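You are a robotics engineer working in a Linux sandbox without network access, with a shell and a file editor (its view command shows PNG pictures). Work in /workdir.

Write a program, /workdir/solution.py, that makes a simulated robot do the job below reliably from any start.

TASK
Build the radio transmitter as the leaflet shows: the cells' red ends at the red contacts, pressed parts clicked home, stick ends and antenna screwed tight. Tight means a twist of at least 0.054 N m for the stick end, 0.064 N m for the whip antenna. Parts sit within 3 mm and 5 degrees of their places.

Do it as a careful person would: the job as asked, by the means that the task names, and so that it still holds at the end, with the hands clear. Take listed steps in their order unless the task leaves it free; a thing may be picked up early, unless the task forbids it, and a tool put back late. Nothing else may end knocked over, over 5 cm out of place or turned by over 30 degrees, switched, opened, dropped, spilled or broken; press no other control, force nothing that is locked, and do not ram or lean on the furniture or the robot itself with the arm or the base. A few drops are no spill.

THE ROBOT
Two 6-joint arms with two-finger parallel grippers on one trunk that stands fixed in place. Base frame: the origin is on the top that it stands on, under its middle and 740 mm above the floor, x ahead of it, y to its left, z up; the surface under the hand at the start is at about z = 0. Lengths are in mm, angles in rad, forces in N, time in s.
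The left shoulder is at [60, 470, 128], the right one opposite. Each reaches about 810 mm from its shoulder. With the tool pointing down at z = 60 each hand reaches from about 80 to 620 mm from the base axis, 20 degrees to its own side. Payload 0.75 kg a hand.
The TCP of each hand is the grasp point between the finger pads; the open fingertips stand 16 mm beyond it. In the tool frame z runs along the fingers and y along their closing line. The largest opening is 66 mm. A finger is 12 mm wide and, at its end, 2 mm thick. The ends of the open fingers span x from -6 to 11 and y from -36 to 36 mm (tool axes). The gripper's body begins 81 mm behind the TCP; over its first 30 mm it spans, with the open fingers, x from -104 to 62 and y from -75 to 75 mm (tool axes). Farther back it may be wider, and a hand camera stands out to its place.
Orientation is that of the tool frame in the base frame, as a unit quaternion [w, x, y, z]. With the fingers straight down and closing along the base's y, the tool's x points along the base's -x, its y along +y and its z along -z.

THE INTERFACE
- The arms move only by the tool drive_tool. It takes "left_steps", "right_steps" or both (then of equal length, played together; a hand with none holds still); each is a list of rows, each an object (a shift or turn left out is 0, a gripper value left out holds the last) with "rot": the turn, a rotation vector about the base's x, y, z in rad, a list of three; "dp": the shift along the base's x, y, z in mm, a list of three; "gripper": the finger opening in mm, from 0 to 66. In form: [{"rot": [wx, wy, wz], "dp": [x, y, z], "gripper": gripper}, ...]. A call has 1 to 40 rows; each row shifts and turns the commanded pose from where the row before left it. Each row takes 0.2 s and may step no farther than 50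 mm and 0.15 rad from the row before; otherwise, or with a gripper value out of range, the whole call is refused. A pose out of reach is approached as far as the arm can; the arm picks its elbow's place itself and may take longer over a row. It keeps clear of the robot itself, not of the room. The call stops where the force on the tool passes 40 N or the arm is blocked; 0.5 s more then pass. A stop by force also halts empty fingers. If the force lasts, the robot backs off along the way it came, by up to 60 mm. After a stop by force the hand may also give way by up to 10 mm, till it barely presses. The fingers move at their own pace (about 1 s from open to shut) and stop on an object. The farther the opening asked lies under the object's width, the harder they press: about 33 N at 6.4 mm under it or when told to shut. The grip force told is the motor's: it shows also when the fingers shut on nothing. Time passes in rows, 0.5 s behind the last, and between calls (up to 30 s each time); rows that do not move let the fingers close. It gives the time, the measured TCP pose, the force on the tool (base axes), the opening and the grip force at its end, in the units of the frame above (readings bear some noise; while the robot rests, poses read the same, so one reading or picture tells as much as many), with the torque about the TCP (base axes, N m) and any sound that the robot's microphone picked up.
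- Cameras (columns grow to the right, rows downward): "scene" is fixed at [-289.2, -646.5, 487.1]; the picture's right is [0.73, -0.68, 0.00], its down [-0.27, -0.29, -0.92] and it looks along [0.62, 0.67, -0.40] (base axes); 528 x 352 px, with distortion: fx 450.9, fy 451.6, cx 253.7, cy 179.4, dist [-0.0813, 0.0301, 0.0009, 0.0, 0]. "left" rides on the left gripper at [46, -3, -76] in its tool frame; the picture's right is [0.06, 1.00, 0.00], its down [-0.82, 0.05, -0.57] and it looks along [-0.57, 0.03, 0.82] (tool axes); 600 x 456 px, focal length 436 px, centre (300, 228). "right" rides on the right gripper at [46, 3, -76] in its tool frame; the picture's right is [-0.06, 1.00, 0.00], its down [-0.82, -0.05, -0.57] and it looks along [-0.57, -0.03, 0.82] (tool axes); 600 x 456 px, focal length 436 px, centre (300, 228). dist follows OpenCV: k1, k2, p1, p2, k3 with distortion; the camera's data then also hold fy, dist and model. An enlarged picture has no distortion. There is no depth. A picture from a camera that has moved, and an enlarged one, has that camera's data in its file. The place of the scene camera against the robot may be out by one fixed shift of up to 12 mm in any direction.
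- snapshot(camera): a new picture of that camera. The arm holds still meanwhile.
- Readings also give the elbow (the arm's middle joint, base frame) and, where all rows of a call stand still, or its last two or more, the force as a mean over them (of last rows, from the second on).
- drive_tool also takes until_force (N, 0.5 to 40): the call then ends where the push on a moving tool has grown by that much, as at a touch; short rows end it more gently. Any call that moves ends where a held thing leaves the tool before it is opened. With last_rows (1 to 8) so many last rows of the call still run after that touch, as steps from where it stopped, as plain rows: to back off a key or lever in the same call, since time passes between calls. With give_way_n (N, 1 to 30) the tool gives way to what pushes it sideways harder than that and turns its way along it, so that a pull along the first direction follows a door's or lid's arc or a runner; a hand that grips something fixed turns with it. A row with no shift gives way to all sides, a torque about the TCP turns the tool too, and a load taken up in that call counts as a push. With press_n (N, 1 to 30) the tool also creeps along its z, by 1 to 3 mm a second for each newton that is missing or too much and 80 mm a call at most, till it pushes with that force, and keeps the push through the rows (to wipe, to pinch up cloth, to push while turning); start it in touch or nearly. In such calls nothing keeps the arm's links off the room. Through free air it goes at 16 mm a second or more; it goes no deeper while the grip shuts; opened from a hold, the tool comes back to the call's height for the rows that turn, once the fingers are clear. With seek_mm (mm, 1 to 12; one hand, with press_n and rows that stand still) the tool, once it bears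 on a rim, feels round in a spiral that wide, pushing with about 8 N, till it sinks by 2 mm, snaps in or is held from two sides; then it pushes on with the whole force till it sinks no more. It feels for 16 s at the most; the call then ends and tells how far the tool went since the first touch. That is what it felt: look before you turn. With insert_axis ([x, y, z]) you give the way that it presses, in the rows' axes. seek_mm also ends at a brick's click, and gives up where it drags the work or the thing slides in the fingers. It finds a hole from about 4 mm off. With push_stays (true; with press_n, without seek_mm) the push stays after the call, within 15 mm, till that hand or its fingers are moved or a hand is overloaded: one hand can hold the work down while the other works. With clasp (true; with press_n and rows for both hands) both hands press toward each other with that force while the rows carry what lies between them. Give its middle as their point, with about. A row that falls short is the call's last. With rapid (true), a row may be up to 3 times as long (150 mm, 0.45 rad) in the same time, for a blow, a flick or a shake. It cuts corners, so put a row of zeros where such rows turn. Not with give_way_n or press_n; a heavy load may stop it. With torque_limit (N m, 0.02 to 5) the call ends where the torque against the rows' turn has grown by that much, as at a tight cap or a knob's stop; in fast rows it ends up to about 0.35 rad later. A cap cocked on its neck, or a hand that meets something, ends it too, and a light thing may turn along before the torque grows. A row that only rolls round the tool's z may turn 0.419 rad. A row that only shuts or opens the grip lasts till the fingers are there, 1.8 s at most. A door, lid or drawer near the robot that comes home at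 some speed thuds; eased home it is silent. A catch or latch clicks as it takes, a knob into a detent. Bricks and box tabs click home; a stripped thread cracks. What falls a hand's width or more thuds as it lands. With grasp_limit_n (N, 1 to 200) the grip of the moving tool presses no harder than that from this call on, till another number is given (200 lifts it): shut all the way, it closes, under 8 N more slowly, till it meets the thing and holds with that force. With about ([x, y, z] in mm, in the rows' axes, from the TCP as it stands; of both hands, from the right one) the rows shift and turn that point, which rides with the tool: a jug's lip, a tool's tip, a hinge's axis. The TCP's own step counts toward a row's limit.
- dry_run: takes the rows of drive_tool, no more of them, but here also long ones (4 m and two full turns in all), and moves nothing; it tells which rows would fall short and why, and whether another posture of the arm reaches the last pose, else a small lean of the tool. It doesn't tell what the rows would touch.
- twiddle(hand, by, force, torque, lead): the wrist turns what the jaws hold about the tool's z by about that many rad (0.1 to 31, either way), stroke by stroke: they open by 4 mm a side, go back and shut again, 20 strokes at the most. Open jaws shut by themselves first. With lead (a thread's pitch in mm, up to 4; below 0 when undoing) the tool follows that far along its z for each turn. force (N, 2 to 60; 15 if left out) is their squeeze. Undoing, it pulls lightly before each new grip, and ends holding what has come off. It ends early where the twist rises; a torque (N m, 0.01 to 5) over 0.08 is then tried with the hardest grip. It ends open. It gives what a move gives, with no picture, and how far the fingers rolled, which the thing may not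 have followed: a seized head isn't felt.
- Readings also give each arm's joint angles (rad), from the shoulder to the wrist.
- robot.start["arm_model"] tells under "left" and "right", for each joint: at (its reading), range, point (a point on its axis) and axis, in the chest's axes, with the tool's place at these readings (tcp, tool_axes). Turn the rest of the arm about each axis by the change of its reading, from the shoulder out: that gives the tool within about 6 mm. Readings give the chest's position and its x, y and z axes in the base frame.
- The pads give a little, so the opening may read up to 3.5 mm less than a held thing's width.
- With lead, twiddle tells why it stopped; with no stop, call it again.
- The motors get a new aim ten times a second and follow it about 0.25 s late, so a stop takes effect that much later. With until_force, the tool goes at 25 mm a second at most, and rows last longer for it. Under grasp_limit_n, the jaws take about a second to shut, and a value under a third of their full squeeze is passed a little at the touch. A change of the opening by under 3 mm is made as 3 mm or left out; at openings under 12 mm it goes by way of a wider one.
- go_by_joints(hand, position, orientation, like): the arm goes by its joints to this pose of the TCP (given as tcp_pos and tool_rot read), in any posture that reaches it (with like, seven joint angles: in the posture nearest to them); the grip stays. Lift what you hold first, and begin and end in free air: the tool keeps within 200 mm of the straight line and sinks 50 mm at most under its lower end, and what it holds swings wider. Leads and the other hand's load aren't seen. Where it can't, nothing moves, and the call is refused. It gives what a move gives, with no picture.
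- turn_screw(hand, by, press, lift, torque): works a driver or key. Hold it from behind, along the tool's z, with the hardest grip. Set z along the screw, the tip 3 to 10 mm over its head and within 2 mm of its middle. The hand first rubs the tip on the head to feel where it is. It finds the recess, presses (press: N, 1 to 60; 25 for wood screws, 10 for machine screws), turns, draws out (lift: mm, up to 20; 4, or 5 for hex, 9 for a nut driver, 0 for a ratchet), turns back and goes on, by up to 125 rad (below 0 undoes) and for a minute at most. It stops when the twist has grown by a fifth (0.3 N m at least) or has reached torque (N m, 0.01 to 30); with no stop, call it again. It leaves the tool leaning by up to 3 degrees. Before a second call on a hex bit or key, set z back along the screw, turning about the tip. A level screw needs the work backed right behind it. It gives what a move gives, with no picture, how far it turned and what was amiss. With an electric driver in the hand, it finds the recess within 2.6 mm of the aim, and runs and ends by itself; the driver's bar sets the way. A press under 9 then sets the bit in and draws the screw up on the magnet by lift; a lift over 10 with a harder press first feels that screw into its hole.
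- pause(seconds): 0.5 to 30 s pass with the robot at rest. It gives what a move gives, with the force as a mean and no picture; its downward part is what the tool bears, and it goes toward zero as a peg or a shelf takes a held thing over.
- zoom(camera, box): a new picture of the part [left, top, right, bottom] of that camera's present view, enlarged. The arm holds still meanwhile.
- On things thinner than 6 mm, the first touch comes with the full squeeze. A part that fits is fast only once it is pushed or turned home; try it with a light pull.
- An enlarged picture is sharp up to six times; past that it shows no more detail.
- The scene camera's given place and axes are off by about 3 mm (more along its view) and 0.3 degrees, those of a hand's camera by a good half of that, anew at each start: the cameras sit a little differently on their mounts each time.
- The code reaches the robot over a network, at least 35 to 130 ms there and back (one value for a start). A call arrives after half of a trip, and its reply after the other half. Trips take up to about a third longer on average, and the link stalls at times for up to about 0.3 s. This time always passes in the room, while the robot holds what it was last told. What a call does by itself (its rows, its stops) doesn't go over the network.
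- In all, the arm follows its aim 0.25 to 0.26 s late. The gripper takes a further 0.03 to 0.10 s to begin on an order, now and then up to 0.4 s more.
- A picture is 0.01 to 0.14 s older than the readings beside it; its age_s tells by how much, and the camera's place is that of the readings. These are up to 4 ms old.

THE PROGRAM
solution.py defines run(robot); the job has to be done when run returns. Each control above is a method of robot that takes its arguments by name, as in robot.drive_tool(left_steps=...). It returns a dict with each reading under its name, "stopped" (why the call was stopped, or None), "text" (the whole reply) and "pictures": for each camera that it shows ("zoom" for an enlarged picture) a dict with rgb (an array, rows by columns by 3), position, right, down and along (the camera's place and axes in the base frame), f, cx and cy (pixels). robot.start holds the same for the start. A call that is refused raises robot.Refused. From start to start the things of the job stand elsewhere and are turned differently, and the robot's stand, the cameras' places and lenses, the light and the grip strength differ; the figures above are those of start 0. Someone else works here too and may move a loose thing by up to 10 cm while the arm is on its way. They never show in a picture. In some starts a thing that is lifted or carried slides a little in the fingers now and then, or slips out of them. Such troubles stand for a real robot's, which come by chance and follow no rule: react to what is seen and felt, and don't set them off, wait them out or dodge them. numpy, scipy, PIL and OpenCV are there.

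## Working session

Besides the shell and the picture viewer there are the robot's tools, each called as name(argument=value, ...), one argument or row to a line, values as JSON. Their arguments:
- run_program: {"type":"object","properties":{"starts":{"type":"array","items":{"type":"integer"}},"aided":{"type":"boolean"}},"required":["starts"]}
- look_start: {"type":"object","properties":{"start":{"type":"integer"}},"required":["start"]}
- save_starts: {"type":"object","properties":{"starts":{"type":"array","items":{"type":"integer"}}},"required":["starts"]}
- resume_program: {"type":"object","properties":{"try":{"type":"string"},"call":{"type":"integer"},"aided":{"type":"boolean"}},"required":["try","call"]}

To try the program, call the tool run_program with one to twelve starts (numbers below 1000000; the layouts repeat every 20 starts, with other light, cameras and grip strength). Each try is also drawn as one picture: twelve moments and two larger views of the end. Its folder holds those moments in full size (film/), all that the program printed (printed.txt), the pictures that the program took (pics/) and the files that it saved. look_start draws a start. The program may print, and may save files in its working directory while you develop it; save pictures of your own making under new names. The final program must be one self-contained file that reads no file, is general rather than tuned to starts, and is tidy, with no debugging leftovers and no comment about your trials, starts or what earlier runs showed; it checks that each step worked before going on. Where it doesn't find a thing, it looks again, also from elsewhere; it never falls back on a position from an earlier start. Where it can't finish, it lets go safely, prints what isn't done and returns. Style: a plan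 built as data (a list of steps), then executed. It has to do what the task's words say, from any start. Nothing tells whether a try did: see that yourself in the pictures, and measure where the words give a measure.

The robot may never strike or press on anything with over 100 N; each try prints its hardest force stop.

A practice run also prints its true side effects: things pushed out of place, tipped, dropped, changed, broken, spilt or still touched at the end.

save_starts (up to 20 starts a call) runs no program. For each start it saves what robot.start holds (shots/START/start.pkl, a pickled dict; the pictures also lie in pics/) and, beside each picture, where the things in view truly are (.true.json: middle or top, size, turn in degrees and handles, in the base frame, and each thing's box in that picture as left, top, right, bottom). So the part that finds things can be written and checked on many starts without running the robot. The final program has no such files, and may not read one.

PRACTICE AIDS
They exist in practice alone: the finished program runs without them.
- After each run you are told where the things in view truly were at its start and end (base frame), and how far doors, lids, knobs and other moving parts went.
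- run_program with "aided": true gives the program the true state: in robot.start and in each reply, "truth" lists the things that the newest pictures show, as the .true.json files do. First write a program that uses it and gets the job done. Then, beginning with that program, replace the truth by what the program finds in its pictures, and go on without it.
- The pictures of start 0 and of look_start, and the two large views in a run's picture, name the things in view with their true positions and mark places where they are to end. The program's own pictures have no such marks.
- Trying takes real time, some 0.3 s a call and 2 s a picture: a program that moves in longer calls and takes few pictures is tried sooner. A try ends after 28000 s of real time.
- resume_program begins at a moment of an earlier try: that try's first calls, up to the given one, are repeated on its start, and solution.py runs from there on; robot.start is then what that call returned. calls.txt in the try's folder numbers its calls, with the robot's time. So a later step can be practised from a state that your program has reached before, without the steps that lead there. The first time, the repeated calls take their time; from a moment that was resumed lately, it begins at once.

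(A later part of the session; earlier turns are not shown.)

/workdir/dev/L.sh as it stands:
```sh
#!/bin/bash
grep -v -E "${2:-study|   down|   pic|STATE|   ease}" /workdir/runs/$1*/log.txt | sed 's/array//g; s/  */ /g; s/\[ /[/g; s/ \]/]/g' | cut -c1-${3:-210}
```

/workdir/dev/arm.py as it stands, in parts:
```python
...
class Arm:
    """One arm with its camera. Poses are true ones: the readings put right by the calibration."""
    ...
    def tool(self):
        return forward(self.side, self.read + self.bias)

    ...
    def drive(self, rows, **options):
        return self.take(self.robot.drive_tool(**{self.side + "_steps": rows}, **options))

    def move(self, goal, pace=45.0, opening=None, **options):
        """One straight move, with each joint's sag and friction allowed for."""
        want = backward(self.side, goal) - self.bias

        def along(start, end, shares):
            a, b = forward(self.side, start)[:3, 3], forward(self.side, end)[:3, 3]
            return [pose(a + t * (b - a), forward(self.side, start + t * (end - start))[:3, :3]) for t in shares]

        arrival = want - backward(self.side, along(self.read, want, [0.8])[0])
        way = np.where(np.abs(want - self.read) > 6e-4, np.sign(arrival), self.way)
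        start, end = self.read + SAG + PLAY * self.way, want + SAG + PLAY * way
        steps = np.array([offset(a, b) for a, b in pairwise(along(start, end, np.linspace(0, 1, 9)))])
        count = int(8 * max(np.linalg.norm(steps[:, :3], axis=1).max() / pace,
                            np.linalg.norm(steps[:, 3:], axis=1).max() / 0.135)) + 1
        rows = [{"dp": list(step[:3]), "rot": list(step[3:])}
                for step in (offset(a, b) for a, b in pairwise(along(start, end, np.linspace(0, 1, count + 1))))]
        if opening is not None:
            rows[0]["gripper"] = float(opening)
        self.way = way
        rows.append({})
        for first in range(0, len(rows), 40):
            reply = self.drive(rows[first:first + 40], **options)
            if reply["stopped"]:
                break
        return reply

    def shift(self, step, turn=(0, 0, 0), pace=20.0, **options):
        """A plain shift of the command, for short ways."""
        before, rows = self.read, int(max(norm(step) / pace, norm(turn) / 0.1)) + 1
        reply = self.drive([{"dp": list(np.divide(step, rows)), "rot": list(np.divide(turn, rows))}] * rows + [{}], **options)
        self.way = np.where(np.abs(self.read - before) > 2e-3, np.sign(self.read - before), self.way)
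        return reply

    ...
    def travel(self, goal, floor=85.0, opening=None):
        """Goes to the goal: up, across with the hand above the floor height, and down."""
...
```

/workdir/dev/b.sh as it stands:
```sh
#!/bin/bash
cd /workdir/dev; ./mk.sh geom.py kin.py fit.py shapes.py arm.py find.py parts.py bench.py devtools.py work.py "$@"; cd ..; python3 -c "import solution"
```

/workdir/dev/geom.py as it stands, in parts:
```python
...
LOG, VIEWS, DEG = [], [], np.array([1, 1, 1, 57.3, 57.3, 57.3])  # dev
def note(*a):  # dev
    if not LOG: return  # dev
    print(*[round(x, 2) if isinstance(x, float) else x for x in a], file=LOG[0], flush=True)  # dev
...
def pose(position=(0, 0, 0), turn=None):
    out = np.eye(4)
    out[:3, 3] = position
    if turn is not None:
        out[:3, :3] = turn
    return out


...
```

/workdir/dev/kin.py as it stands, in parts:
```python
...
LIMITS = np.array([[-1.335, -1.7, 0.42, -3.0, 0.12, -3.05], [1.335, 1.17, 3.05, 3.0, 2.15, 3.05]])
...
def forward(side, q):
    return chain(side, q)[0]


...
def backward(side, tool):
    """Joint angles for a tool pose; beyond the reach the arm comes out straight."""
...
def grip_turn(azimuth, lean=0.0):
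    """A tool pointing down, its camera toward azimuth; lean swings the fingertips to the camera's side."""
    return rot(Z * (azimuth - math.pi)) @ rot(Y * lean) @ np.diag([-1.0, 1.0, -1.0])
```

```bash
cd /workdir/dev; cat fit.py shapes.py; cat e5.py devtools.py
```

```text
from geom import *

# ---------------------------------------------------------------- matching shapes to pictures

HUES = {"red": (1, -.6, -.4), "blue": (-.7, -.3, 1), "green": (-.6, 1, -.4), "yellow": (.55, .45, -1),
        "orange": (1, -.1, -.9)}


def blur(image, sigma):
    return cv2.GaussianBlur(np.float32(image), (0, 0), sigma)


def tone(paint, rgb):
    """How much colours look like a paint; only differences of it mean anything."""
    light = rgb.mean(-1) + 12
    if paint in HUES:
        return np.clip(rgb @ np.array(HUES[paint], np.float32) / light, -0.2, 1.0)
    return {"black": -0.6, "white": 0.6}.get(paint, 0.0) * np.log(light)


class Picture:
    def __init__(self, data):
        self.raw = data["rgb"].astype(np.float32)
        self.rgb = blur(self.raw, 0.8)
        self.f, self.middle = data["f"], np.array([data["cx"], data["cy"]])
        self.size = np.array(self.rgb.shape[1::-1])

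    def project(self, points):
        """Pixels of points given in the camera's frame."""
        return self.f * points[..., :2] / np.maximum(points[..., 2:], 1.0) + self.middle

    def rays(self, pixels):
        pixels = np.asarray(pixels, float)
        rays = np.concatenate([(pixels - self.middle) / self.f, np.ones(pixels.shape[:-1] + (1,))], -1)
        return rays / np.linalg.norm(rays, axis=-1, keepdims=True)

    def colours(self, pixels, layer=None):
        return cv2.remap(self.rgb if layer is None else layer, np.float32(pixels - 0.5), None, cv2.INTER_LINEAR,
                         borderMode=cv2.BORDER_REPLICATE)

    def creases(self):
        """1 where the picture has a sharp edge, else 0; soft shadows don't count."""
        light, scale = np.log(self.raw + 25), 0.55 + self.f / 1500
        ripple = blur(np.abs(blur(light, scale) - blur(light, 2 * scale)).max(-1), scale)
        return np.float32(ripple > 0.008 + 2.2 * np.median(ripple))

    def knurl(self, distance):
        """How much each pixel is inside a patch of colourless fine stripes at that distance."""
        mm = self.f / distance
        light = np.log(self.raw.mean(-1) + 12)
        ripple = blur(np.abs(blur(light, 0.3 + 0.1 * mm) - blur(light, 0.4 + 0.5 * mm)), 0.7 * mm)
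        disc = cv2.getStructuringElement(cv2.MORPH_ELLIPSE, (int(3.5 * mm) * 2 + 1,) * 2)
        dull = np.clip(2 - 6 * np.ptp(self.rgb, axis=-1) / (self.rgb.mean(-1) + 12), 0, 1)
        return 0.5 * np.log(np.maximum(cv2.morphologyEx(ripple * dull, cv2.MORPH_OPEN, disc), 1.4 * np.median(ripple)))


def first_hits(solids, at, rays):
    """Index and distance of the piece that each camera ray meets first (-1: none)."""
    eye = inv(at)[:3, 3]
    depths = np.array([s.span(eye, rays @ at[:3, :3])[0] for s in solids])
    return np.where(np.isfinite(depths.min(0)), depths.argmin(0), -1), depths.min(0)


def outline(solids, at, picture, blinds=(), spacing=7.0):
    """Visible outline points of a shape posed at `at` in the camera's frame.

    Gives the points, their outward directions in the picture, and the paints inside and outside.
    blinds lists (solids, pose) of other things that may stand in the way.
    """
    eye = inv(at)[:3, 3]
    points, normals, owners = [], [], []
    for k, (a, b, beside, side) in ((k, e) for k, s in enumerate(solids) if s.paint != "blind" for e in s.edges(eye)):
        pa, pb = picture.project(apply(at, a)), picture.project(apply(at, b))
        length = np.minimum(np.linalg.norm(pb - pa, axis=1), 4000) + 1e-6
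        ends = np.cumsum(length)
        along = np.arange(spacing / 2, length.sum(), spacing)
        e = np.searchsorted(ends, along)
        share = ((along - ends[e]) / length[e] + 1)[:, None]
        normal = (pb - pa)[e][:, ::-1] * (1, -1)
        normal /= np.linalg.norm(normal, axis=1, keepdims=True) + 1e-9
        outward = side * np.einsum("ij,ij->i", normal, pa[e] - picture.project(apply(at, beside)))
        points.append(a[e] + (b - a)[e] * share)
        normals.append(normal * np.sign(outward)[:, None])
        owners.append(np.full(len(e), k))
    points, normals, owners = map(np.concatenate, (points, normals, owners))
    seen = apply(at, points)
    pixels = picture.project(seen)
    keep = (seen[:, 2] > 20) & np.all((pixels > 6) & (pixels < picture.size - 6), axis=1)
    points, normals, owners, pixels, seen = (v[keep] for v in (points, normals, owners, pixels, seen))
    far = np.linalg.norm(seen, axis=1)
    rays = picture.rays(pixels[None] + np.array([-0.3, 0.3, -2.0, 2.0])[:, None, None] * normals).reshape(-1, 3)
    hits = first_hits(solids, at, rays)[0].reshape(4, -1)
    paints = np.array([s.paint for s in solids] + ["none"])[hits]
    keep = (hits[0] == owners) & (paints[0] == paints[2]) & (paints[1] == paints[3])
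    keep &= (paints[0] != paints[1]) & (paints[1] != "blind")
    for others, where in blinds:
        keep &= np.all(first_hits(others, where, rays[2 * len(far):])[1].reshape(2, -1) > far - 1, axis=0)
    return points[keep], normals[keep], paints[0][keep], paints[1][keep]


def match(picture, pixels, normals, inside, outside, reach):
    """The edge that suits each outline point best within reach: its distance in pixels and its strength."""
    step = max(1.0, reach / 24)
    count = int(reach / step) + 4
    along = np.arange(-count, count + 1) * step
    grid = pixels[:, None] + along[None, :, None] * normals[:, None]
    beside = normals[:, None, ::-1] * (1.2, -1.2)
    colours = (picture.colours(grid) + picture.colours(grid + beside) + picture.colours(grid - beside)) / 3
    change = np.linalg.norm(colours[:, 2:] - colours[:, :-2], axis=2)
    before, here, after = change[:, :-2], change[:, 1:-1], change[:, 2:]
    strength = np.zeros_like(here)
    for paints in set(zip(inside, outside)):
        rows = (inside == paints[0]) & (outside == paints[1])
        near, far = (paint.split()[0] for paint in paints)
        tones = tone(near, colours[rows]) - tone(far, colours[rows])
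        light = tone("white", colours[rows])
        either_way = 2 if near in (far, "steel") else 0.5 if far == "steel" else 0
        strength[rows] = tones[:, :-4] - tones[:, 4:] + either_way * np.abs(light[:, :-4] - light[:, 4:])
    strength = np.where((here >= before) & (here > after) & (here > 3), np.clip(strength, 0, 0.8), 0)
    best = (np.sqrt(strength) * np.exp(-(along[2:-2] / reach) ** 2)).argmax(1)
    pick = np.arange(len(best)), best
    bend = np.minimum(before[pick] + after[pick] - 2 * here[pick], -1e-6)
    fine = np.clip(0.5 * (before[pick] - after[pick]) / bend, -0.5, 0.5)
    return along[2:-2][best] + fine * step, strength[pick]


def spread(shift, turn):
    """Weights that hold a pose to within shift (mm) and turn (degrees), each one number or three."""
    return np.diag(1 / np.r_[np.ones(3) * shift, np.radians(np.ones(3) * turn)] ** 2)


def loosen(weights, shift, turn):
    return np.linalg.inv(np.linalg.inv(weights) + np.linalg.inv(spread(shift, turn)))


def in_axes(weights, t):
    """The same weights, told in the axes that the pose t is given in."""
    axes = np.kron(np.eye(2), t[:3, :3])
    return axes @ weights @ axes.T


class Fit:
    """A shape's pose in the camera's frame, with how much of its outline the pictures bear out."""

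    def __init__(self, at, share, count, weights):
        self.at, self.share, self.count, self.weights = at, share, count, weights


def fit_shape(solids, guess, pictures, doubt=4.0, prior=None, blinds=(), spacing=7.0):
    """Moves a shape from the guess till its outline lies on the pictures' edges.

    doubt: how far off the guess may be, in mm. prior: (pose, weights) in the camera's frame.
    """
    at = guess
    anchor, hold = prior or (guess, spread(15, 10))
    share, count, weights = 0.0, 0, hold
    for stage in range(12):
        distance = max(norm(apply(at, solids[0].centre)), 40)
        reaches = [max(2.5, doubt * 0.55 ** stage * p.f / distance) for p in pictures]
        rows = []
        for picture, reach in zip(pictures, reaches):
            points, normals, inside, outside = outline(solids, at, picture, blinds, spacing * (1 if reach < 6 else 1.5))
            if len(points):
                pixels = picture.project(apply(at, points))
                shift, strength = match(picture, pixels, normals, inside, outside, reach)
                edge = (pixels + shift[:, None] * normals - picture.middle) / picture.f
                rows.append(np.c_[points, normals, edge, np.minimum(strength / 0.3, 1) * (strength > 0.04),
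                                  np.tile([picture.f, reach], (len(points), 1))])
        if not rows or sum(map(len, rows)) < 8:
            return Fit(at, 0.0, 0, hold)
        rows = np.vstack(rows)
        points, normals, edge, trust, f, reach = rows[:, :3], rows[:, 3:5], rows[:, 5:7], *rows[:, 7:].T
        for scale in (1.0, 0.6, 0.4, 0.3):
            seen = apply(at, points)
            plane = seen[:, :2] / seen[:, 2:]
            miss = f * np.einsum("ij,ij->i", normals, edge - plane)
            slope = np.c_[normals, -np.einsum("ij,ij->i", normals, plane)] * (f / seen[:, 2])[:, None]
            jacobian = np.c_[slope, np.cross(seen - at[:3, 3], slope)]
            weight = trust / (1 + (miss / (reach * scale)) ** 2) ** 2 / (0.8 * reach) ** 2
            weights = jacobian.T @ (jacobian * weight[:, None]) + hold
            at = nudge(at, np.linalg.solve(weights, jacobian.T @ (weight * miss) + hold @ offset(at, anchor)))
        good = (trust > 0.15) & (np.abs(miss) < 1.0 + f / 1500)
        share, count = float(good.mean()), int(good.sum())
        if max(reaches) <= 2.5:
            break
    return Fit(at, share, count, weights)
from geom import *

# ---------------------------------------------------------------- the kit's shapes, each about the middle of its foot


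def case_floor():
    """What lies inside the open case."""
    solids = [slab((-82, 82), (-60, 60), (3, 6.5), "green"), slab((-10, 10), (25, 33), (6.5, 7), "blind")]
    solids += fence((0, 16), (14.5, 18.5), 2.6, (6.5, 11.5), (1.5, 2.5), "black")
    for side, paint in ((-1, "red"), (1, "blue")):
        solids += fence((50 * side, 20), (23.4, 23.4), 2.7, (6.5, 14.55), (1.5, 2.5), paint)
        for end, contact in ((1, "red"), (-1, "black")):
            solids.append(bar([(33.15, 6.5), (37.6, 6.5), (37.6, 25.5), (36.6, 25.5), (33.15, 23.8)], (-8, 8), contact,
                              flat(42 * side, -38, 0, (1 - end) * math.pi / 2)))
            x = 42 * side + 22 * end
            solids.append(slab((x - 3, x + 3), (-47.25, -28.75), (6.5, 10.25), "grey"))
            solids += [bar([(9.25, 6.5), (12.5, 6.5), (12.5, 21.8), (11.5, 21.8), (9.25, 18.8)], (-3, 3), "grey",
                           flat(x, -38, 0, k * math.pi / 2)) for k in (-1, 1)]
    return solids


def case_shell():
    """The case's walls and the three posts that stand out of it."""
    solids = [bar([(near - 3, 3), (near, 3), (near, 30), (near - 3, 30)], (8 - half, half - 8), "black",
                  flat(0, 0, 0, k * math.pi / 2)) for k, (near, half) in enumerate([(88, 66), (66, 88)] * 2)]
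    for side in (-1, 1):
        solids.append(slab(sorted((88 * side, 94 * side)), (-50, 42), (0, 28), "blind"))
        solids += [slab(sorted((80 * side, 88 * side)), sorted((58 * end, 66 * end)), (0, 30), "blind")
                   for end in (-1, 1)]
        solids += [lathe([(5.5, 6.5), (5.5, 30), (4, 35)], "blind", (74 * side, 54), 12),
                   lathe([(2.76, 30), (2.76, 41.8), (1.76, 42.8)], "steel", (74 * side, 54), 24)]
    return solids + [lathe([(6, 6.5), (6, 30)], "blind", (0, 54), 12), lathe([(4.77, 30), (4.77, 35.1)], "yellow", (0, 54), 24),
                     lathe([(3.08, 35.1), (3.08, 41.9), (2.08, 42.9)], "yellow", (0, 54), 24)]


def gimbal_shape(paint):
    ring = lathe([(20.2, 20.8), (20.2, 29.6), (19, 30.8)], paint, sides=48,
                 holes=[lathe([(15.95, 20.8), (15.95, 30.8)], paint, sides=48)])
    return [slab((-22.9, 22.9), (-22.9, 22.9), (0, 20.8), "black", 0.6), ring,
            lathe([(13.5, 20.8), (13.5, 28.6), (9.5, 30.8), (4.5, 32.6)], "black"),
            lathe([(4.5, 28), (4.5, 35.6)], "black", sides=16),
            lathe([(2.05, 35.6), (2.05, 43.1), (0.85, 44.3)], "steel", sides=16),
            *(lathe([(1.9, 20), (1.9, 21.5)], "white", (x, y), 16) for x in (-19.2, 19.2) for y in (-19.2, 19.2))]


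def plate_shape():
    holes = [lathe([(r, 0), (r, 3.1)], "white", at, 48 if r > 10 else 24)
             for r, at in ((20.9, (-50, 20)), (20.9, (50, 20)), (5.15, (-74, 54)), (5.15, (74, 54)), (5.55, (0, 54)))]
    return [slab((-88, 88), (-66, 66), (0, 3.1), "white", 7.1, holes), slab((-12, 12), (-9, 33), (3.1, 16.2), "white", 3),
            lathe([(6, 15), (6, 16.25)], "black", (0, 20)), *fence((0, -36), (29.5, 15.5), 2.6, (3.1, 6.85), (1.5, 2.5), "black")]


MODULE = [slab((-13.07, 13.07), (-17.05, 17.05), (3.3, 14.5), "orange", 0.5), slab((-14.05, 14.05), (-18, 18), (0, 3.3), "black"),
          *(slab((x - 0.95, x + 0.95), (-15.05, 15.05), (14.5, 17.75), "orange") for x in range(-10, 11, 5))]
SCREEN = [slab((-29, 29), (-14.9, 14.9), (0, 11.5), "black", 0.3), slab((-25.15, 25.15), (-11.55, 11.55), (11, 11.9), "white")]
CELL = [solid.moved(pose(9 * Z, rot(Y * math.pi / 2))) for solid in (
    lathe([(8.1, -32.4), (8.87, -31.6), (8.87, 22.3)], "green", sides=40),
    lathe([(9, 22.3), (9, 31.4), (8.2, 32.2)], "red", sides=40),
    lathe([(4.1, 32.2), (4.1, 32.5)], "white", sides=24), lathe([(7.2, -32.5), (7.2, -31.4)], "white"))]
KNOB = [lathe([(8.5, 0), (8.5, 13.9)], "yellow", sides=48), lathe([(8.1, 13.9), (7.2, 15)], "yellow bevel", sides=48),
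        lathe([(7.2, 14.9), (7.2, 15.02)], "yellow top", sides=48)]
STICK = [lathe([(6, 0), (6, 19)], "steel", sides=40), lathe([(5.65, 19), (5, 20)], "steel bevel", sides=40),
         lathe([(5, 19.9), (5, 20.02)], "steel top", sides=40)]
LYING_STICK = [lathe([(6, 0), (6, 19), (5, 20)], "steel", sides=40).moved(pose((10, 0, 6), rot(-Y * math.pi / 2)))]
ANTENNA = [lathe([(7.3, 0), (7.65, 0.6), (7.65, 13.25), (7.3, 13.85)], "yellow", sides=40),
           lathe([(5.87, 13.85), (4.65, 65.5), (3, 69)], "black")]
FINGER = Solid([(8.1, 0.3, 16), (-2.1, 0.3, 16), (8.1, 1.9, 16), (-2.1, 1.9, 16), (24, 0.3, -60), (-15, 0.3, -60),
                (29, 25, -60), (-15, 25, -60)], "black")
FINGERS = [FINGER, Solid(FINGER.points * (1, -1, 1), "black")]
def run(robot):
    robot=Counted(robot); LOG.append(open('log.txt','w')); b=Worker(robot); t=time.time()
    try:
        for a in b.arms: b.study_case(a,[(1.5,.5),(-1.5,.5),(0,.1),(2.4,.1),(-2.4,.1)]); b.survey(a)
        note('case',b.case[:3,3],heading(b.case[:3,0])*57.3)
        pickle.dump(dict(views=[(v.arm.side,v.data,v.eye) for v in b.views],cal={a.side:(a.bias,a.mount,a.read_mount) for a in b.arms},case=b.case,truth=robot.start.get('truth')),open('shots.pkl','wb'))
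        P=[(CELL,flat(-42,-38,10.3)),(CELL,flat(42,-38,10.3)),(MODULE,flat(0,16,6.5)),(RED,flat(-50,20,6.5)),(BLUE,flat(50,20,6.5)),(PLATE,flat(0,0,30)),(SCREEN,flat(0,-36,33.1)),(KNOB,flat(-74,54,35)),(KNOB,flat(74,54,35))]
        arm=b.move_case([(k.side,s) for k,s in P]); c0=b.case
        for a in sorted(b.arms,key=lambda a:a is b.right): b.study_case(a,[(1.1,0.1),(-1.1,0.1)])
        note('case',b.case[:3,3],heading(b.case[:3,0])*57.3,offset(c0,b.case)*DEG)
        for n,(kind,seat) in enumerate(P):
            note('=====',kind.name,time.time()-t); dump_state(b,n)
            arm,part=b.locate(kind); score,grasp,width,seat2=b.choose(arm,part,seat)
            s2,g2,w2=b.grasps(arm,part)[0]
            if score<s2-.25:
                part=b.inspect(arm,[kind],b.stage(arm,part,g2,w2,kind.rest,lambda p:0)); score,grasp,width,seat2=b.choose(arm,part,seat)
            seat=seat2; b.pick(arm,part,grasp,width); arm.heard=[]
            goal=b.present(arm,seat)
            for F in(7,13,19,25,31):
                if arm.heard: break
                hung=F==13 and offset(goal,arm.tool)[2]>kind.entry-3.5 and kind is not CELL
                r=arm.press(F,**({'seek_mm':3} if hung else {})); note('press',F,hung,offset(goal,arm.tool)*DEG,arm.force,arm.width)
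            arm.ease_off()
            if not arm.heard:
                arm.shift(6*Z,pace=2); note('pull',offset(goal,arm.tool)*DEG,arm.force); b.sight(arm); arm.shift(-12*Z,pace=1.5,until_force=6); arm.ease_off()
            arm.grip(min(66,width+6)); arm.held=None; arm.shift(35*Z,pace=10)
            v=View(arm,kind.box(b.case@seat,25)); c=v.fit(b.solids,b.case,2,spread((2,2,.7),(.25,.25,.7)),5,[(kind.solids,b.case@seat)])
            f=v.fit(kind.solids,c.place@seat,2,spread(2,2),5,[(b.solids,c.place)]); save_overlay(v,kind.solids,f,'set')
            note('set',c.share,offset(b.case,c.place)*DEG,f.share,offset(seat,inv(c.place)@f.place)*DEG,[(x['name'],x['centre'],x['yaw'],x['foot_top_z']) for x in robot.last['truth'] if kind.name==x['name'][-len(kind.name):]])
            b.case=c.place
            b.solids=(b.solids if kind is not PLATE else b.solids[len(CASE_FLOOR):])+[s.moved(seat) for s in kind.solids]; b.points=np.vstack([b.points,apply(seat,kind.points)])
        b.survey(b.right); dump_state(b,'sticks',truth=robot.start['truth']); note(time.time()-t)
    except Exception: note(traceback.format_exc())
def save_overlay(view, solids, found, tag, n=[0]):  # dev
    if not LOG: return  # dev
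    pic = view.picture; im = view.data["rgb"].copy(); n[0] += 1  # dev
    P, N, a, b = outline(solids, found.at, pic, view.blinds, 5)  # dev
    if len(P):  # dev
        px = pic.project(apply(found.at, P)); sh, st = match(pic, px, N, a, b, 2.5)  # dev
        for p, s, t in zip(px, sh, st): cv2.circle(im, (int(p[0]), int(p[1])), 1, (0, 255, 255) if (t > 0.05 and abs(s) < 1.0 + pic.f / 1500) else (255, 0, 255), -1)  # dev
    cv2.imwrite("o%03d_%s.jpg" % (n[0], tag), im[..., ::-1]); note("      pic", n[0])  # dev
class Counted:  # dev
    def __init__(s, robot): s.r, s.n, s.start, s.Refused, s.last = robot, 0, robot.start, robot.Refused, robot.start  # dev
    def __getattr__(s, name):  # dev
        def call(**k):  # dev
            s.n += 1; s.last = getattr(s.r, name)(**k); return s.last  # dev
        return call  # dev
def dump_state(b, tag, **more):  # dev
    if not LOG: return  # dev
    import io  # dev
    names = {id(v): k for k, v in globals().items() if isinstance(v, Kind)}; names[id(b.left.robot)] = "ROBOT"  # dev
    class P(pickle.Pickler):  # dev
        def persistent_id(s, o): return names.get(id(o)) or ("class " + o.__name__ if isinstance(o, type) and o.__name__ in globals() and o.__module__ == Kind.__module__ else None)  # dev
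        def reducer_override(s, o):  # dev
            if type(o).__module__ == Kind.__module__ and not callable(o): return object.__new__, (type(o),), {k: v for k, v in o.__dict__.items() if k not in ("reply", "last", "data")}  # dev
            return NotImplemented  # dev
    keep = [(v, v.picture) for v in b.views]  # dev
    for v in b.views: v.picture = dict(rgb=np.uint8(v.picture.raw), f=v.picture.f, cx=v.picture.middle[0], cy=v.picture.middle[1])  # dev
    with open("state_%s.pkl" % tag, "wb") as f: P(f).dump((b, more))  # dev
    for v, p in keep: v.picture = p  # dev
    note("STATE", tag, "call", b.left.robot.n)  # dev
def load_state(robot, path):  # dev
    class U(pickle.Unpickler):  # dev
        def persistent_load(s, k): return robot if k == "ROBOT" else globals()[k.split()[-1]]  # dev
    b, more = U(open(path, "rb")).load()  # dev
    for v in b.views: v.data = v.picture; v.picture = Picture(v.picture)  # dev
    for a in b.arms: a.reply = robot.start  # dev
    return b, more  # dev
```

```bash
cd /workdir/dev; cat find.py parts.py bench.py; cat ../runs/017_start0/log.txt | cut -c1-250 | tail -40
```

```text
from arm import *

# ---------------------------------------------------------------- finding things


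class View:
    """A hand camera's picture, with the place it was taken from and what stands in its way."""

    def __init__(self, arm, points=None):
        self.picture = arm.picture(points)
        self.arm, self.read, self.blinds = arm, arm.read, arm.blinds()
        self.data = arm.last  # dev
        VIEWS.append(self)  # dev

    @property
    def eye(self):
        return forward(self.arm.side, self.read + self.arm.bias) @ self.arm.mount

    def colours(self, points, layer=None):
        """The colours at points in the room, and whether those are in sight."""
        seen = apply(inv(self.eye), points)
        pixels = self.picture.project(seen)
        clear = np.all((pixels > 1) & (pixels < self.picture.size - 1), axis=-1) & (seen[..., 2] > 20)
        rays = self.picture.rays(pixels[clear])
        free = np.ones(len(rays), bool)
        for solids, at in self.blinds:
            free &= first_hits(solids, at, rays)[0] < 0
        clear[clear] = free
        return self.picture.colours(pixels, layer), clear

    def fit(self, solids, guess, doubt, hold, spacing=7.0, blinds=()):
        """Fits a shape that the weights `hold` (room axes) tie to the guess."""
        back = inv(self.eye)
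        found = fit_shape(solids, back @ guess, [self.picture], doubt, (back @ guess, in_axes(hold, back)),
                          self.blinds + [(others, back @ at) for others, at in blinds], spacing)
        found.place, found.hold = self.eye @ found.at, loosen(in_axes(found.weights, self.eye), 0.4, 0.2)
        return found


def ground_grid(centre, half, pitch, z):
    x, y = np.meshgrid(*(c + pitch * np.arange(-int(half / pitch), int(half / pitch) + 1) for c in centre[:2]))
    return np.dstack([x, y, np.full_like(x, z)])


def stencil(solids, rest):
    """A resting shape seen from above, a pixel to the mm: each paint's mask and height, and the shape's surround."""
    corners = apply(rest, np.vstack([s.points for s in solids]))
    grid = ground_grid((0, 0), np.linalg.norm(corners[:, :2], axis=1).max() + 8, 1.0, 0.0)
    rays = grid.reshape(-1, 3) - 5000 * Z
    hits, depths = first_hits(solids, pose(-5000 * Z) @ rest, rays / np.linalg.norm(rays, axis=1, keepdims=True))
    paints = np.array([s.paint.split()[0] for s in solids] + ["none"])[hits].reshape(grid.shape[:2])
    window = cv2.dilate(np.uint8(paints != "none"), cv2.getStructuringElement(cv2.MORPH_ELLIPSE, (13, 13))) > 0
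    masks = {p: paints == p for p in np.unique(paints) if p not in ("none", "blind", "grey")}
    masks = {p: m for p, m in masks.items() if m.sum() > 0.025 * window.sum()}
    return masks, {p: 5000 - float(np.median(depths[m.ravel()])) for p, m in masks.items()}, window


def spots(views, solids, rest, period, count=4):
    """Where a shape lying as `rest` may be in the views: (score, pose, view), the best first.

    period: the turn after which the shape looks the same, 0 if it is round.
    """
    masks, heights, window = stencil(solids, rest)
    pitch = 3.0 if len(window) > 150 else 1.5
    middle, size = (len(window) - 1) / 2, int(len(window) / pitch) // 2 * 2 + 1
    yaws = np.arange(0, period - 0.01, math.radians(10 if len(window) > 55 else 22.5)) if period else [0.0]
    shares = {p: m.sum() ** 0.5 / sum(other.sum() ** 0.5 for other in masks.values()) for p, m in masks.items()}
    stamps = {}
    for paint, mask in masks.items():
        rim = blur(mask, 1.0) - blur(mask, 2 * pitch)
        stamps[paint] = blur(mask / mask.sum() - (window & ~mask) / (window & ~mask).sum(), 1.0), rim / np.abs(rim).sum()
    kernels = []
    for yaw in yaws:
        turn = pitch * rot(-Z * yaw)[:2, :2]
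        warp = np.c_[turn, middle - turn @ [size // 2, size // 2]]
        kernels.append({p: [cv2.warpAffine(s, warp, (size, size), flags=cv2.WARP_INVERSE_MAP | cv2.INTER_LINEAR) * pitch ** 2
                            for s in pair] for p, pair in stamps.items()})
    found = []
    for view in views:
        eye = view.eye
        drop = eye[2, 3] - min(heights.values())
        grid = ground_grid(eye[:3, 3] + eye[:3, 2] * drop / -eye[2, 2], 300 * drop / view.picture.f, pitch, 3)
        clear = view.colours(grid + min(heights.values()) * Z)[1]
        if clear.sum() < 100:
            continue
        scores = np.zeros((len(yaws),) + clear.shape)
        for paint, height in heights.items():
            layer = view.picture.knurl(drop) if paint == "steel" else tone(paint, view.picture.rgb)
            tones = view.picture.colours(view.picture.project(apply(inv(eye), grid + height * Z)), np.float32(layer))
            tones = np.float32(np.where(clear, tones, np.median(tones[clear])))
            rims = np.tanh((tones - blur(tones, 2.0)) / 0.04) * clear
            for score, kernel in zip(scores, kernels):
                area, rim = kernel[paint]
                score += shares[paint] * (np.tanh(cv2.filter2D(tones, -1, area) / 0.3) + cv2.filter2D(rims, -1, rim)) / 2
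        best = scores.max(0) * clear
        for row, column in np.argwhere((best >= cv2.dilate(best, np.ones((11, 11)))) & (best > 0.08)):
            at = flat(*grid[row, column, :2], 3, yaws[scores[:, row, column].argmax()]) @ rest
            found.append((float(best[row, column]), at, view))
    kept = []
    for spot in sorted(found, key=lambda s: -s[0]):
        if len(kept) < count and all(norm(spot[1][:2, 3] - other[1][:2, 3]) > 12 for other in kept):
            kept.append(spot)
    return kept
from arm import *

# ---------------------------------------------------------------- the kit's parts


class Kind:
    """A sort of part.

    side: the arm on whose side it is laid out. period: the turn after which it is the same again (0: round).
    grips: (the point between the fingertips, the width there, the azimuths that the hand may have).
    entry: how far above its place it meets its seat. rest: how it lies on a flat top.
    """

    def __init__(self, name, solids, side, period, grips, entry, leans=(0, 0.25, -0.25), rest=np.eye(4), twist=0.0,
                 axle=0.0):
        self.name, self.solids, self.side, self.period, self.grips = name, solids, side, period, grips
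        self.entry, self.leans, self.rest, self.twist, self.axle = entry, leans, rest, twist, axle
        self.points = cloud(solids)
        low, high = self.points.min(0), self.points.max(0)
        self.corners = np.array([(x, y, z) for x in (low[0], high[0]) for y in (low[1], high[1]) for z in (low[2], high[2])])
        self.radius = float(np.linalg.norm(self.points[:, :2], axis=1).max())

    def grasps(self):
        """The TCP's poses in the part's frame, each with the width that the fingers meet."""
        pad = np.array([1.0 if self.twist else 3.0, 0, 16])
        for point, width, azimuths in self.grips:
            for turn in (grip_turn(azimuth, lean) for azimuth in azimuths for lean in self.leans):
                yield pose(point - turn @ pad, turn), width

    def box(self, place, border):
        """Points that frame the part at a place, with a border round it."""
        return np.vstack([apply(place, self.corners) + (x, y, 0) for x in (-border, border) for y in (-border, border)])

    def level(self, place):
        """The same place for a part that rolls on its axle, with its z as upright as can be."""
        if not self.axle:
            return place
        x = place[:3, 0]
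        y = unit(np.cross(Z, x))
        return pose(apply(place, self.axle * Z) - self.axle * np.cross(x, y), np.c_[x, y, np.cross(x, y)])

    def turns(self):
        return [flat(0, 0, 0, yaw) for yaw in np.arange(0, 6.28, self.period or math.pi / 8)]


class Part:
    """A part that has been found: its place in the room, and its pose in the hand while it is held."""

    def __init__(self, kind, place, hold):
        self.kind, self.solids, self.corners = kind, kind.solids, kind.corners
        self.place, self.hold, self.in_hand = place, hold, None


ALONG, ACROSS, ROUND = (0, math.pi), (math.pi / 2, -math.pi / 2), np.arange(16) * math.pi / 8
CASE_FLOOR, CASE_SHELL = case_floor(), case_shell()
CASE = Kind("case", CASE_FLOOR + CASE_SHELL, None, 2 * math.pi,
            [((0, -64.5, 19), 3, ALONG), ((-28, 64.5, 19), 3, ALONG), ((28, 64.5, 19), 3, ALONG)], 0)
CELL = Kind("cell", CELL, "right", 2 * math.pi, [((x, 0, 4), 17.7, ALONG) for x in range(-27, 28, 3)], 7, axle=9)
MODULE = Kind("radio module", MODULE, "left", math.pi, [((0, y, 7.5), 26.1, ACROSS) for y in (-9, 0, 9)]
              + [((x, 0, 9.5), 34.1, ALONG) for x in (-6, 0, 6)], 5)
RED, BLUE = (Kind(paint + " gimbal", gimbal_shape(paint), "right", math.pi / 2, [((0, 0, 11), 45.8, ALONG + ACROSS)], 8)
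             for paint in ("red", "blue"))
PLATE = Kind("face plate", plate_shape(), "left", 2 * math.pi, [((0, 3, 6), 24, ACROSS)], 8, rest=pose(8 * Z))
SCREEN = Kind("screen", SCREEN, "left", math.pi, [((x, 0, 5.5), 29.8, ALONG) for x in range(-21, 22, 7)]
              + [((0, 0, 5.5), 58, ACROSS)], 4)
KNOB = Kind("trim knob", KNOB, "right", 0, [((0, 0, 4), 17, ROUND)], 9)
STICK = Kind("stick end", STICK, "right", 0, [((0, 0, 7), 12, ROUND)], 9, (0,), twist=0.054)
LYING_STICK = Kind("stick end", LYING_STICK, "right", math.pi, [((x, 0, 3), 12, ALONG) for x in (-5, 0, 5)]
                   + [((0, 0, 3), 20, ACROSS)], 0, axle=6)
ANTENNA = Kind("whip antenna", ANTENNA, "right", 0, [((0, 0, 3.5), 15.3, ROUND)], 8, (0,), twist=0.064)
from find import *
from parts import *

# ---------------------------------------------------------------- knowing the bench

CASE_BOX = [slab((-96, 96), (-68, 68), (0, 36), "blind"), slab((-85, 85), (10, 64), (36, 64), "blind")]
TABLE = ground_grid((300, 0), 540, 3.0, 8.0)[:, 100:-100]


class Bench:
    """The two arms and what is known of the case and of the table round it."""

    def __init__(self, robot):
        self.arms = self.left, self.right = Arm(robot, "left"), Arm(robot, "right")
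        self.case, self.stand, self.sightings = None, 0, []
        self.solids, self.points = CASE.solids, CASE.points
        self.views, self.busy = [], None

    def use(self, arm):
        """Clears the other arm out of the way."""
        if self.busy is not arm:
            self.park(self.left if arm is self.right else self.right)
            self.busy = arm
        return arm

    def park(self, arm):
        sign = 1 if arm is self.left else -1
        arm.travel(pose((260, 440 * sign, 200), grip_turn(math.pi)), floor=125)

    def search_case(self, arm):
        """Looks down from high up, at one place after another, till it sees the case."""
        places = [(290, 20), (250, -40), (250, 90), (370, 60), (370, -50), (180, 20), (290, -170), (290, 200)]
        for x, y in ([self.case[:2, 3]] if self.case is not None else []) + places:
            for height in (300, 230):
                goal = arm.gaze(np.array([x, y, 10.0]), height)
                if goal is None:
                    break
                arm.travel(goal, opening=66)
                view = View(arm)
                candidates = spots([view], self.solids, np.eye(4), 2 * math.pi, 2)
                for score, at, _ in candidates:
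                    found = max((view.fit(self.solids, raised(at, dz), 8, spread(15, 5), 10) for dz in (-3, -15, 9)),
                                key=lambda f: f.share)
                    note("case?", arm.side, score, found.share, found.count, found.place[:3, 3])  # dev
                    if found.share > 0.5 and found.count > 100:
                        return view, found
                if not candidates or candidates[0][0] < 0.2:
                    break
                x, y = candidates[0][1][:2, 3]
        raise Trouble("the case is not to be seen")

    def learn(self, arm, view, found):
        self.sightings.append((arm, view.read, found, self.stand))
        self.case = calibrate(self.arms, self.sightings)[self.stand]

    def study_case(self, arm, angles):
        """Calibrates the arm on the case, seen with the wrist at the given rolls and leans."""
        self.use(arm)
        known = any(s[0] is arm and s[3] == self.stand for s in self.sightings)
        if not known:
            self.learn(arm, *self.search_case(arm))
        for roll, lean in angles:
            azimuth = heading(SHOULDER[arm.side] - self.case[:3, 3]) + roll
            goal = arm.gaze(self.case[:3, 3] + 10 * Z, 200, azimuth + np.linspace(-0.45, 0.45, 7), (lean,))
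            if goal is not None:
                arm.travel(goal)
                view = View(arm)
                found = view.fit(self.solids, self.case, 5, spread(15, 5))
                note("study", arm.side, roll, lean, found.share, found.count, offset(self.case, found.place) * DEG)  # dev
                if found.share > 0.5 and found.count > 80:
                    self.learn(arm, view, found)

    def survey(self, arm):
        """Pictures of the arm's side of the table from above, the case left out."""
        self.use(arm)
        sign = 1 if arm is self.left else -1
        self.views = [v for v in self.views if v.arm is not arm]
        for x, y in (200, 90), (370, 90), (380, 230), (200, 230), (230, 370), (390, 370):
            goal = arm.gaze(np.array([x, sign * y, 0.0]), 280, leans=(0.6, 0.45, 0.3))
            if goal is None:
                continue
            arm.travel(goal, opening=66)
            view = View(arm)
            view.blinds.append((CASE_BOX, inv(view.eye) @ self.case))
            view.case = self.case
            self.views.append(view)

    def open_space(self):
        """For each point of TABLE, how far it is from anything but the case."""
        seen, taken = np.zeros((2,) + TABLE.shape[:2], bool)
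        for view in self.views:
            creases, clear = view.colours(TABLE, view.picture.creases())
            seen |= clear | (np.abs(apply(inv(view.case), TABLE)[..., :2]) < (125, 100)).all(-1)
            taken |= (cv2.erode(np.uint8(clear), np.ones((5, 5))) > 0) & (creases > 0.5)
        seen = cv2.morphologyEx(np.uint8(seen), cv2.MORPH_CLOSE, np.ones((15, 15))) > 0
        return 3 * cv2.distanceTransform(np.uint8(seen & ~taken), cv2.DIST_L2, 5)
case? left 0.43 0.77 321 [264.74  17.71  10.42]
study left 1.5 0.5 0.72 529 [ 0.34  0.98 -0.86 -0.16  1.08  0.39]
study left -1.5 0.5 0.73 545 [ 1.08  2.96 -0.28 -0.33  0.12 -0.19]
study left 0 0.1 0.75 595 [-0.27  0.47  0.1   0.    0.18 -0.02]
study left 2.4 0.1 0.84 594 [-0.03 -0.48 -0.15  0.    0.11  0.05]
study left -2.4 0.1 0.72 424 [ 0.25  0.36 -0.18 -0.01 -0.06 -0.02]
case? right 0.37 0.77 322 [273.32  13.25  -2.85]
study right 1.5 0.5 0.73 513 [ 2.04  0.59  0.09 -0.29 -0.76 -0.16]
   SAID right right hand out of reach, approached as far as the arm can: row 8 (row 8: the arm is stretched; short by 3.0 mm and 0.122 rad)
travel short right None [-16.02  19.42  -0.32  -0.09   0.32  -1.9 ]
Traceback (most recent call last):
  File "solution.py", line 1283, in run
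    for a in b.arms: b.study_case(a,[(1.5,.5),(-1.5,.5),(0,.1),(2.4,.1),(-2.4,.1)]); b.survey(a)
                     ~~~~~~~~~~~~^^^^^^^^^^^^^^^^^^^^^^^^^^^^^^^^^^^^^^^^^^^^^^^^^^
  File "solution.py", line 931, in study_case
    arm.travel(goal)
    ~~~~~~~~~~^^^^^^
  File "solution.py", line 595, in travel
    raise Trouble("the %s hand was held up on its way" % self.side)
<run_path>.Trouble: the right hand was held up on its way
```

```bash
cd /workdir/dev; python3 - <<'E'
s=open('arm.py').read()
old=s[s.index("        def along(start, end, shares):"):s.index("        arrival = want")]
new='''        def along(start, end, shares):
            """Poses on the straight line, drawn toward the joints' own path as far as the reach asks for it."""
            a, b = forward(self.side, start)[:3, 3], forward(self.side, end)[:3, 3]
            for bow in (0, 0.5, 1):
                path = [forward(self.side, start + t * (end - start)) for t in shares]
                path = [pose(bow * p[:3, 3] + (1 - bow) * (a + t * (b - a)), p[:3, :3]) for t, p in zip(shares, path)]
                elbows = [backward(self.side, p)[2] for p in path]
                if min(elbows) > min(start[2], end[2], LIMITS[0, 2] + 0.1) - 0.02:
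                    break
            return path

'''
s=s.replace(old,new)
open('arm.py','w').write(s)
E
./b.sh e5.py
```

```text
(no output)
```

run_program(
  starts=[0],
  aided=true,
)

```text
start 0: the program ran to its end; ended at 327 s after 225 calls; force stops 1, the hardest at 40 N; side effects: kr case is still touched; kr gimbal1 is still touched; picture: runs/018_start0/film.png
truly, at the start (base frame, mm): transmitter case middle [273.0, 32.0, 22.0], turned 84.0 degrees; red gimbal middle [395.0, -198.0, 28.0], turned -90.0 degrees; blue gimbal middle [318.0, -327.0, 28.0], turned 140.0 degrees; face plate middle [303.0, 302.0, 19.0], turned -74.0 degrees; screen middle [181.0, 314.0, 12.0], turned -74.0 degrees; radio module middle [225.0, 193.0, 14.0], turned 120.0 degrees; stick end middle [325.0, -185.0, 16.0], turned -90.0 degrees; trim knob middle [238.0, -260.0, 13.0], turned 175.0 degrees; round cell middle [169.0, -178.0, 9.0], turned 76.0 degrees; stick end middle [341.0, -229.0, 12.0], turned -171.0 degrees; trim knob middle [433.0, -356.0, 13.0], turned -27.0 degrees; round cell middle [166.0, -311.0, 9.0], turned -83.0 degrees; whip antenna middle [395.0, -344.0, 40.0], turned -90.0 degrees; transmitter leaflet middle [562.0, -17.0, 133.0], turned -90.0 degrees; gimbal tray middle [325.0, -263.0, 8.0], turned -90.0 degrees; face plate tray middle [268.0, 292.0, 7.0], turned -74.0 degrees
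truly, at the end (base frame, mm): transmitter case middle [257.0, -21.0, 22.0], turned 89.0 degrees; red gimbal middle [237.0, -70.0, 28.0], turned 179.0 degrees; blue gimbal middle [318.0, -327.0, 28.0], turned 140.0 degrees; face plate middle [303.0, 302.0, 19.0], turned -74.0 degrees; screen middle [181.0, 314.0, 12.0], turned -74.0 degrees; radio module middle [241.0, -20.0, 15.0], turned 88.0 degrees; stick end middle [325.0, -185.0, 16.0], turned -90.0 degrees; trim knob middle [238.0, -260.0, 13.0], turned 175.0 degrees; round cell middle [296.0, 20.0, 20.0], turned 89.0 degrees; stick end middle [339.0, -227.0, 11.0], turned 152.0 degrees; trim knob middle [433.0, -356.0, 13.0], turned -27.0 degrees; round cell middle [294.0, -64.0, 19.0], turned 89.0 degrees; whip antenna middle [395.0, -344.0, 40.0], turned -90.0 degrees; gimbal tray middle [325.0, -263.0, 8.0], turned -90.0 degrees; face plate tray middle [268.0, 292.0, 7.0], turned -74.0 degrees; transmitter leaflet middle [562.0, -17.0, 133.0], turned -90.0 degrees
```

```bash
cd /workdir; dev/L.sh 018 | tail -90
```

```text
case? left 0.42 0.78 323 [264.68 17.78 10.25]
case? right 0.37 0.77 322 [273.28 13.06 -2.48]
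case [274.86 36.63 -0.33] 85.31
case goal 260.0 -20.0 90.01 24.96 18.0
case grasp 0.19 left [-3. -64.5 35.] [1. 0. 0.]
hover [7. 7.] 0.56 215 [-0.95 -0.11 0.27 0.09 0.26 -0.05] [273.91 36.52 -0.06] [0.26 0.15 85.26]
gripped 2.6 3 [-3.1 5.3 4.8]
 SAID left stopped in row 8 (left hand): the force on the tool changed by as much as was asked; the commanded pose now lies on the row's line, as far along as th
set down [-0.54 0.75 1.02 0.15 -0. 0.22] [-5.6 11.5 -3.1] stopped in row 8 (left hand): the force on the tool changed by as much as was asked; the commanded pose now lies on the row's line, as far along as the 
case? left 0.48 0.84 344 [260.06 -19.78 0.73]
case? right 0.5 0.8 339 [260.57 -20.04 0.62]
case [260.49 -19.66 -0.92] 90.46 [1.04 -0.26 -1.61 -0.15 0. 0.24]
===== cell 106.12
inspect cell [174.39 -305.85 3.] [0.98 0.94 0.09 0.05 0.98 0.94] 99 [172.69 -307.68 -2.26] [0.02 -0.01 -81.75]
choose -0.47 17.7 [3. 0. 20.] [-1. 0. 0.] [1. 0. 0.] pick alone -0.51
hover [1.2 7.] 1.0 146 [-0.22 0.01 0.92 -0.03 -0.04 -0.1] [172.47 -307.67 -1.35] [0.01 -0.05 -81.86]
gripped 16.6 17.7 [-0.4 0.6 4.3]
in hand 0.89 112 [1.06 -0.56 -0.72 -0.45 -1.68 0.41] [3.78 -0.56 19.51] 16.6
sight 0.86 303 [0.11 0.08 -0.4 0.06 -0.09 -0.03]
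sight 0.83 279 [-0.3 -0.19 0.13 -0.06 0.02 -0.03]
press 7 False [1.11 -0.49 5.2 0.3 -0.11 -0.02] [0. -2.5 8.9] 16.6
press 13 False [1.02 -0.52 1.88 0.28 -0.09 -0.01] [-1.1 -4.2 16.5] 16.6
 SAID right heard: snap
press 19 False [1.29 -0.08 -1.08 0.6 -0.26 -0.11] [-1.4 -3.9 16.8] 16.6
set 0.82 [-0.65 -0.23 -0.24 0.03 0.06 -0.62] 0.59 [-1.19 -0.04 0.65 0.09 -1. -0.1] [('round cell', [169.0, -178.0, 9.0], 76.0, [-3.0, 21.0]), ('round cell', [294.0, -67.0, 19.0], 89.0, [9.0, 30.0])]
===== cell 145.81
inspect cell [175.89 -176.85 3.] [0.98 0.94 0.12 0.14 0.98 0.94] 107 [173.98 -174.6 -2.31] [-0.05 0.02 76.7]
choose 0.34 17.7 [3. 0. 20.] [-1. 0. 0.] [1. 0. 0.] pick alone 0.29
hover [7. 7.] 1.0 146 [0.55 0.73 0.65 0.15 -0.05 -0.11] [174.52 -173.87 -1.66] [0.06 -0.11 76.6]
gripped 16.6 17.7 [0.2 0.9 4.9]
in hand 0.99 127 [0.69 -0.36 -2.11 -0.57 0.07 0.42] [4.05 -0.43 17.93] 16.6
sight 0.73 233 [0.01 0.07 0.33 0. -0.02 -0.05]
sight 0.78 282 [-0.2 -0.21 -0. -0.01 0.14 0.04]
press 7 False [1.07 0.71 6.35 -0.48 -0.13 -0.13] [-3.7 -9.1 8.4] 16.6
press 13 False [1.76 1.97 4.48 -0.04 -0.34 -0.13] [-2. -5.2 12.4] 16.6
press 19 False [1.78 2.54 3.14 0.15 -0.43 -0.16] [-3.3 -8. 18.8] 16.6
 SAID right heard: snap
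 SAID right stopped in row 4 (right hand): the force on the tool passed its limit at 40 N (the readings are from after the stop); the commanded pose is now the me
press 25 False [1.64 4.5 -5.13 0.63 -0.56 -0.33] [1.5 5.4 0.6] 15.0
set 0.56 [1.45 0.87 0.18 -0.06 0.15 0.05] 0.79 [0.74 0.02 2.69 0.11 0.76 -0.18] [('round cell', [296.0, 20.0, 20.0], 89.0, [8.0, 33.0]), ('round cell', [295.0, -64.0, 19.0], 89.0, [8.0, 30.0])]
===== radio module 187.92
inspect radio module [226.06 197.02 3.] [0.55 0.81 0.31 0.28 0.55 0.94] 49 [225.63 197.46 3.05] [0.23 -0.11 121.1]
choose 0.36 34.1 [-3. -0. 25.5] [1. 0. 0.] [1. 0. 0.] pick alone 0.36
hover [7. 7.] 0.95 198 [-0.06 -1.44 1.33 -4.56 -2.12 -0.2] [225.58 196.02 4.38] [-4.73 3.45 120.81]
gripped 32.8 34.1 [0.8 -0.3 7.5]
in hand 0.83 247 [1.22 -0.96 0.03 0. 5.98 0.02] [3.79 -0.73 25.45] 32.8
sight 0.72 344 [-0.82 2.17 -0.27 0.07 0.02 0.12]
sight 0.74 346 [-0.17 0.26 0.16 0.04 0.06 0.]
press 7 False [0.05 -0.66 2.02 -0.11 0.16 -0.66] [1.1 1.8 13.9] 32.8
 SAID left the left tool went since the first touch: [-0.9, 1.3, -3.5]
 SAID left heard: snap
 SAID left stopped in row 4 (left hand): it sank and bears again, or is held from two sides; the commanded pose is now the measured one
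press 13 True [-0.74 0.84 -1.31 -0.53 0.03 -0.94] [-3. 6.7 -2.9] 32.8
set 0.86 [-0.29 0.61 -0.1 -0.13 -0.04 -0.38] 0.76 [-0.63 -0.11 -1.32 -0.11 -0.28 -0.62] [('radio module', [241.0, -20.0, 15.0], 88.0, [6.0, 24.0])]
===== red gimbal 225.19
inspect red gimbal [401.72 -190.52 3.] [0.86 0.82 0.14 0.14 0.53 0.47] 211 [400.65 -191.64 3.81] [-0.06 0.13 0.51]
choose -0.14 45.8 [-3. -0. 27.] [1. 0. 0.] [-1. 0. 0.] pick alone -0.18
hover [7. 1.2] 0.74 308 [-0.56 0.44 0.05 -0.16 -0.47 0.02] [400.09 -191.2 3.86] [-0.22 -0.34 0.53]
gripped 44.9 45.8 [-0.6 -0.9 4.3]
in hand 0.69 353 [0.85 -0.8 -1.33 0.44 0.21 0.14] [3.44 -0.79 25.04] 44.9
sight 0.72 348 [0.71 0.35 -0.1 0.1 -0.09 -0.02]
sight 0.82 444 [-0.27 -0.2 0.24 0.03 -0.1 -0.02]
press 7 False [0.82 0.68 -0.3 0.37 -0.12 -0.64] [-0.2 0.5 16.] 44.9
press 13 False [0.9 0.75 -0.28 0.39 -0.13 -0.53] [-0.2 -1.5 13.7] 44.9
press 19 False [1.02 0.89 -0.44 0.53 -0.2 -0.31] [-0.2 -4.3 21.7] 44.9
press 25 False [1.12 1.06 -0.56 0.65 -0.25 -0.14] [-2.2 -6.2 26.5] 44.9
Traceback (most recent call last):
 File "solution.py", line 1308, in run
 r=arm.press(F,**({'seek_mm':3} if hung else {})); note('press',F,hung,offset(goal,arm.tool)*DEG,arm.force,arm.width)
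 File "solution.py", line 635, in press
 return self.drive([{}] * 4, press_n=float(force), insert_axis=[0, 0, -1], **options)
 ~~~~~~~~~~^^^^^^^^^^^^^^^^^^^^^^^^^^^^^^^^^^^^^^^^^^^^^^^^^^^^^^^^^^^^^^^^^^^
 File "solution.py", line 543, in drive
 return self.take(self.robot.drive_tool(**{self.side + "_steps": rows}, **options))
 ~~~~~~~~~~~~~~~~~~~~~^^^^^^^^^^^^^^^^^^^^^^^^^^^^^^^^^^^^^^^^^^^
 File "solution.py", line 981, in call
 s.n += 1; s.last = getattr(s.r, name)(**k); return s.last # dev
 ~~~~~~~~~~~~~~~~~~^^^^^
Refused: 31.0 is not a number from 1 to 30
```

```bash
cd /workdir/dev; dev=1; ./L.sh 018 "study|down|pic|STATE" | grep -B3 -A3 ease | head -50
cat > e6.py <<'E'
def run(robot):
    LOG.append(open('log.txt','w')); arms=Arm(robot,'left'),Arm(robot,'right'); data=[]
    arms[0].travel(pose((260,440,200),grip_turn(math.pi)),floor=125)
    a=arms[1]
    for xy,az in(((250,-110),math.pi),((120,-40),-math.pi/2),((120,-40),math.pi/2+.5)):
        a.travel(pose((*xy,45),grip_turn(az)),opening=0)
        a.shift(-35*Z,pace=2,until_force=3)
        cmd=np.zeros(3); rows=[]
        for step in [(0,0,-2)]*9+[(0,0,2)]*3+[(2,0,0)]*2+[(-2,0,0)]*4+[(2,0,0)]*2+[(0,2,0)]*2+[(0,-2,0)]*4+[(0,2,0)]*2+[(0,0,2)]*8:
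            if a.force[2]>30 and step[2]<0: continue
            a.drive([{'dp':list(step)},{},{},{}]); cmd=cmd+step
            rows.append((cmd.copy(),a.read.copy(),a.force.copy(),np.array(a.reply['right_torque'])))
            note(cmd,a.tool[:3,3],a.force,np.array(a.reply['right_torque']))
        data.append(rows); a.shift(40*Z)
    pickle.dump(data,open('stiff.pkl','wb'))
E
./b.sh e6.py
```

```text
press 13 False [1.02 -0.52 1.88 0.28 -0.09 -0.01] [-1.1 -4.2 16.5] 16.6
 SAID right heard: snap
press 19 False [1.29 -0.08 -1.08 0.6 -0.26 -0.11] [-1.4 -3.9 16.8] 16.6
 ease [299.08 -57.47 27.4] [-0.8 -4. 15.9]
 ease [299.08 -57.47 27.4] [-1.9 -3.7 11.6]
 ease [299.08 -57.55 27.39] [-1.3 -3.8 7.4]
 ease [299.02 -57.64 27.42] [-1.6 -3. 6.9]
set 0.82 [-0.65 -0.23 -0.24 0.03 0.06 -0.62] 0.59 [-1.19 -0.04 0.65 0.09 -1. -0.1] [('round cell', [169.0, -178.0, 9.0], 76.0, [-3.0, 21.0]), ('round cell', [294.0, -67.0, 19.0], 89.0, [9.0, 30.0])]
===== cell 145.81
inspect cell [175.89 -176.85 3.] [0.98 0.94 0.12 0.14 0.98 0.94] 107 [173.98 -174.6 -2.31] [-0.05 0.02 76.7]
```

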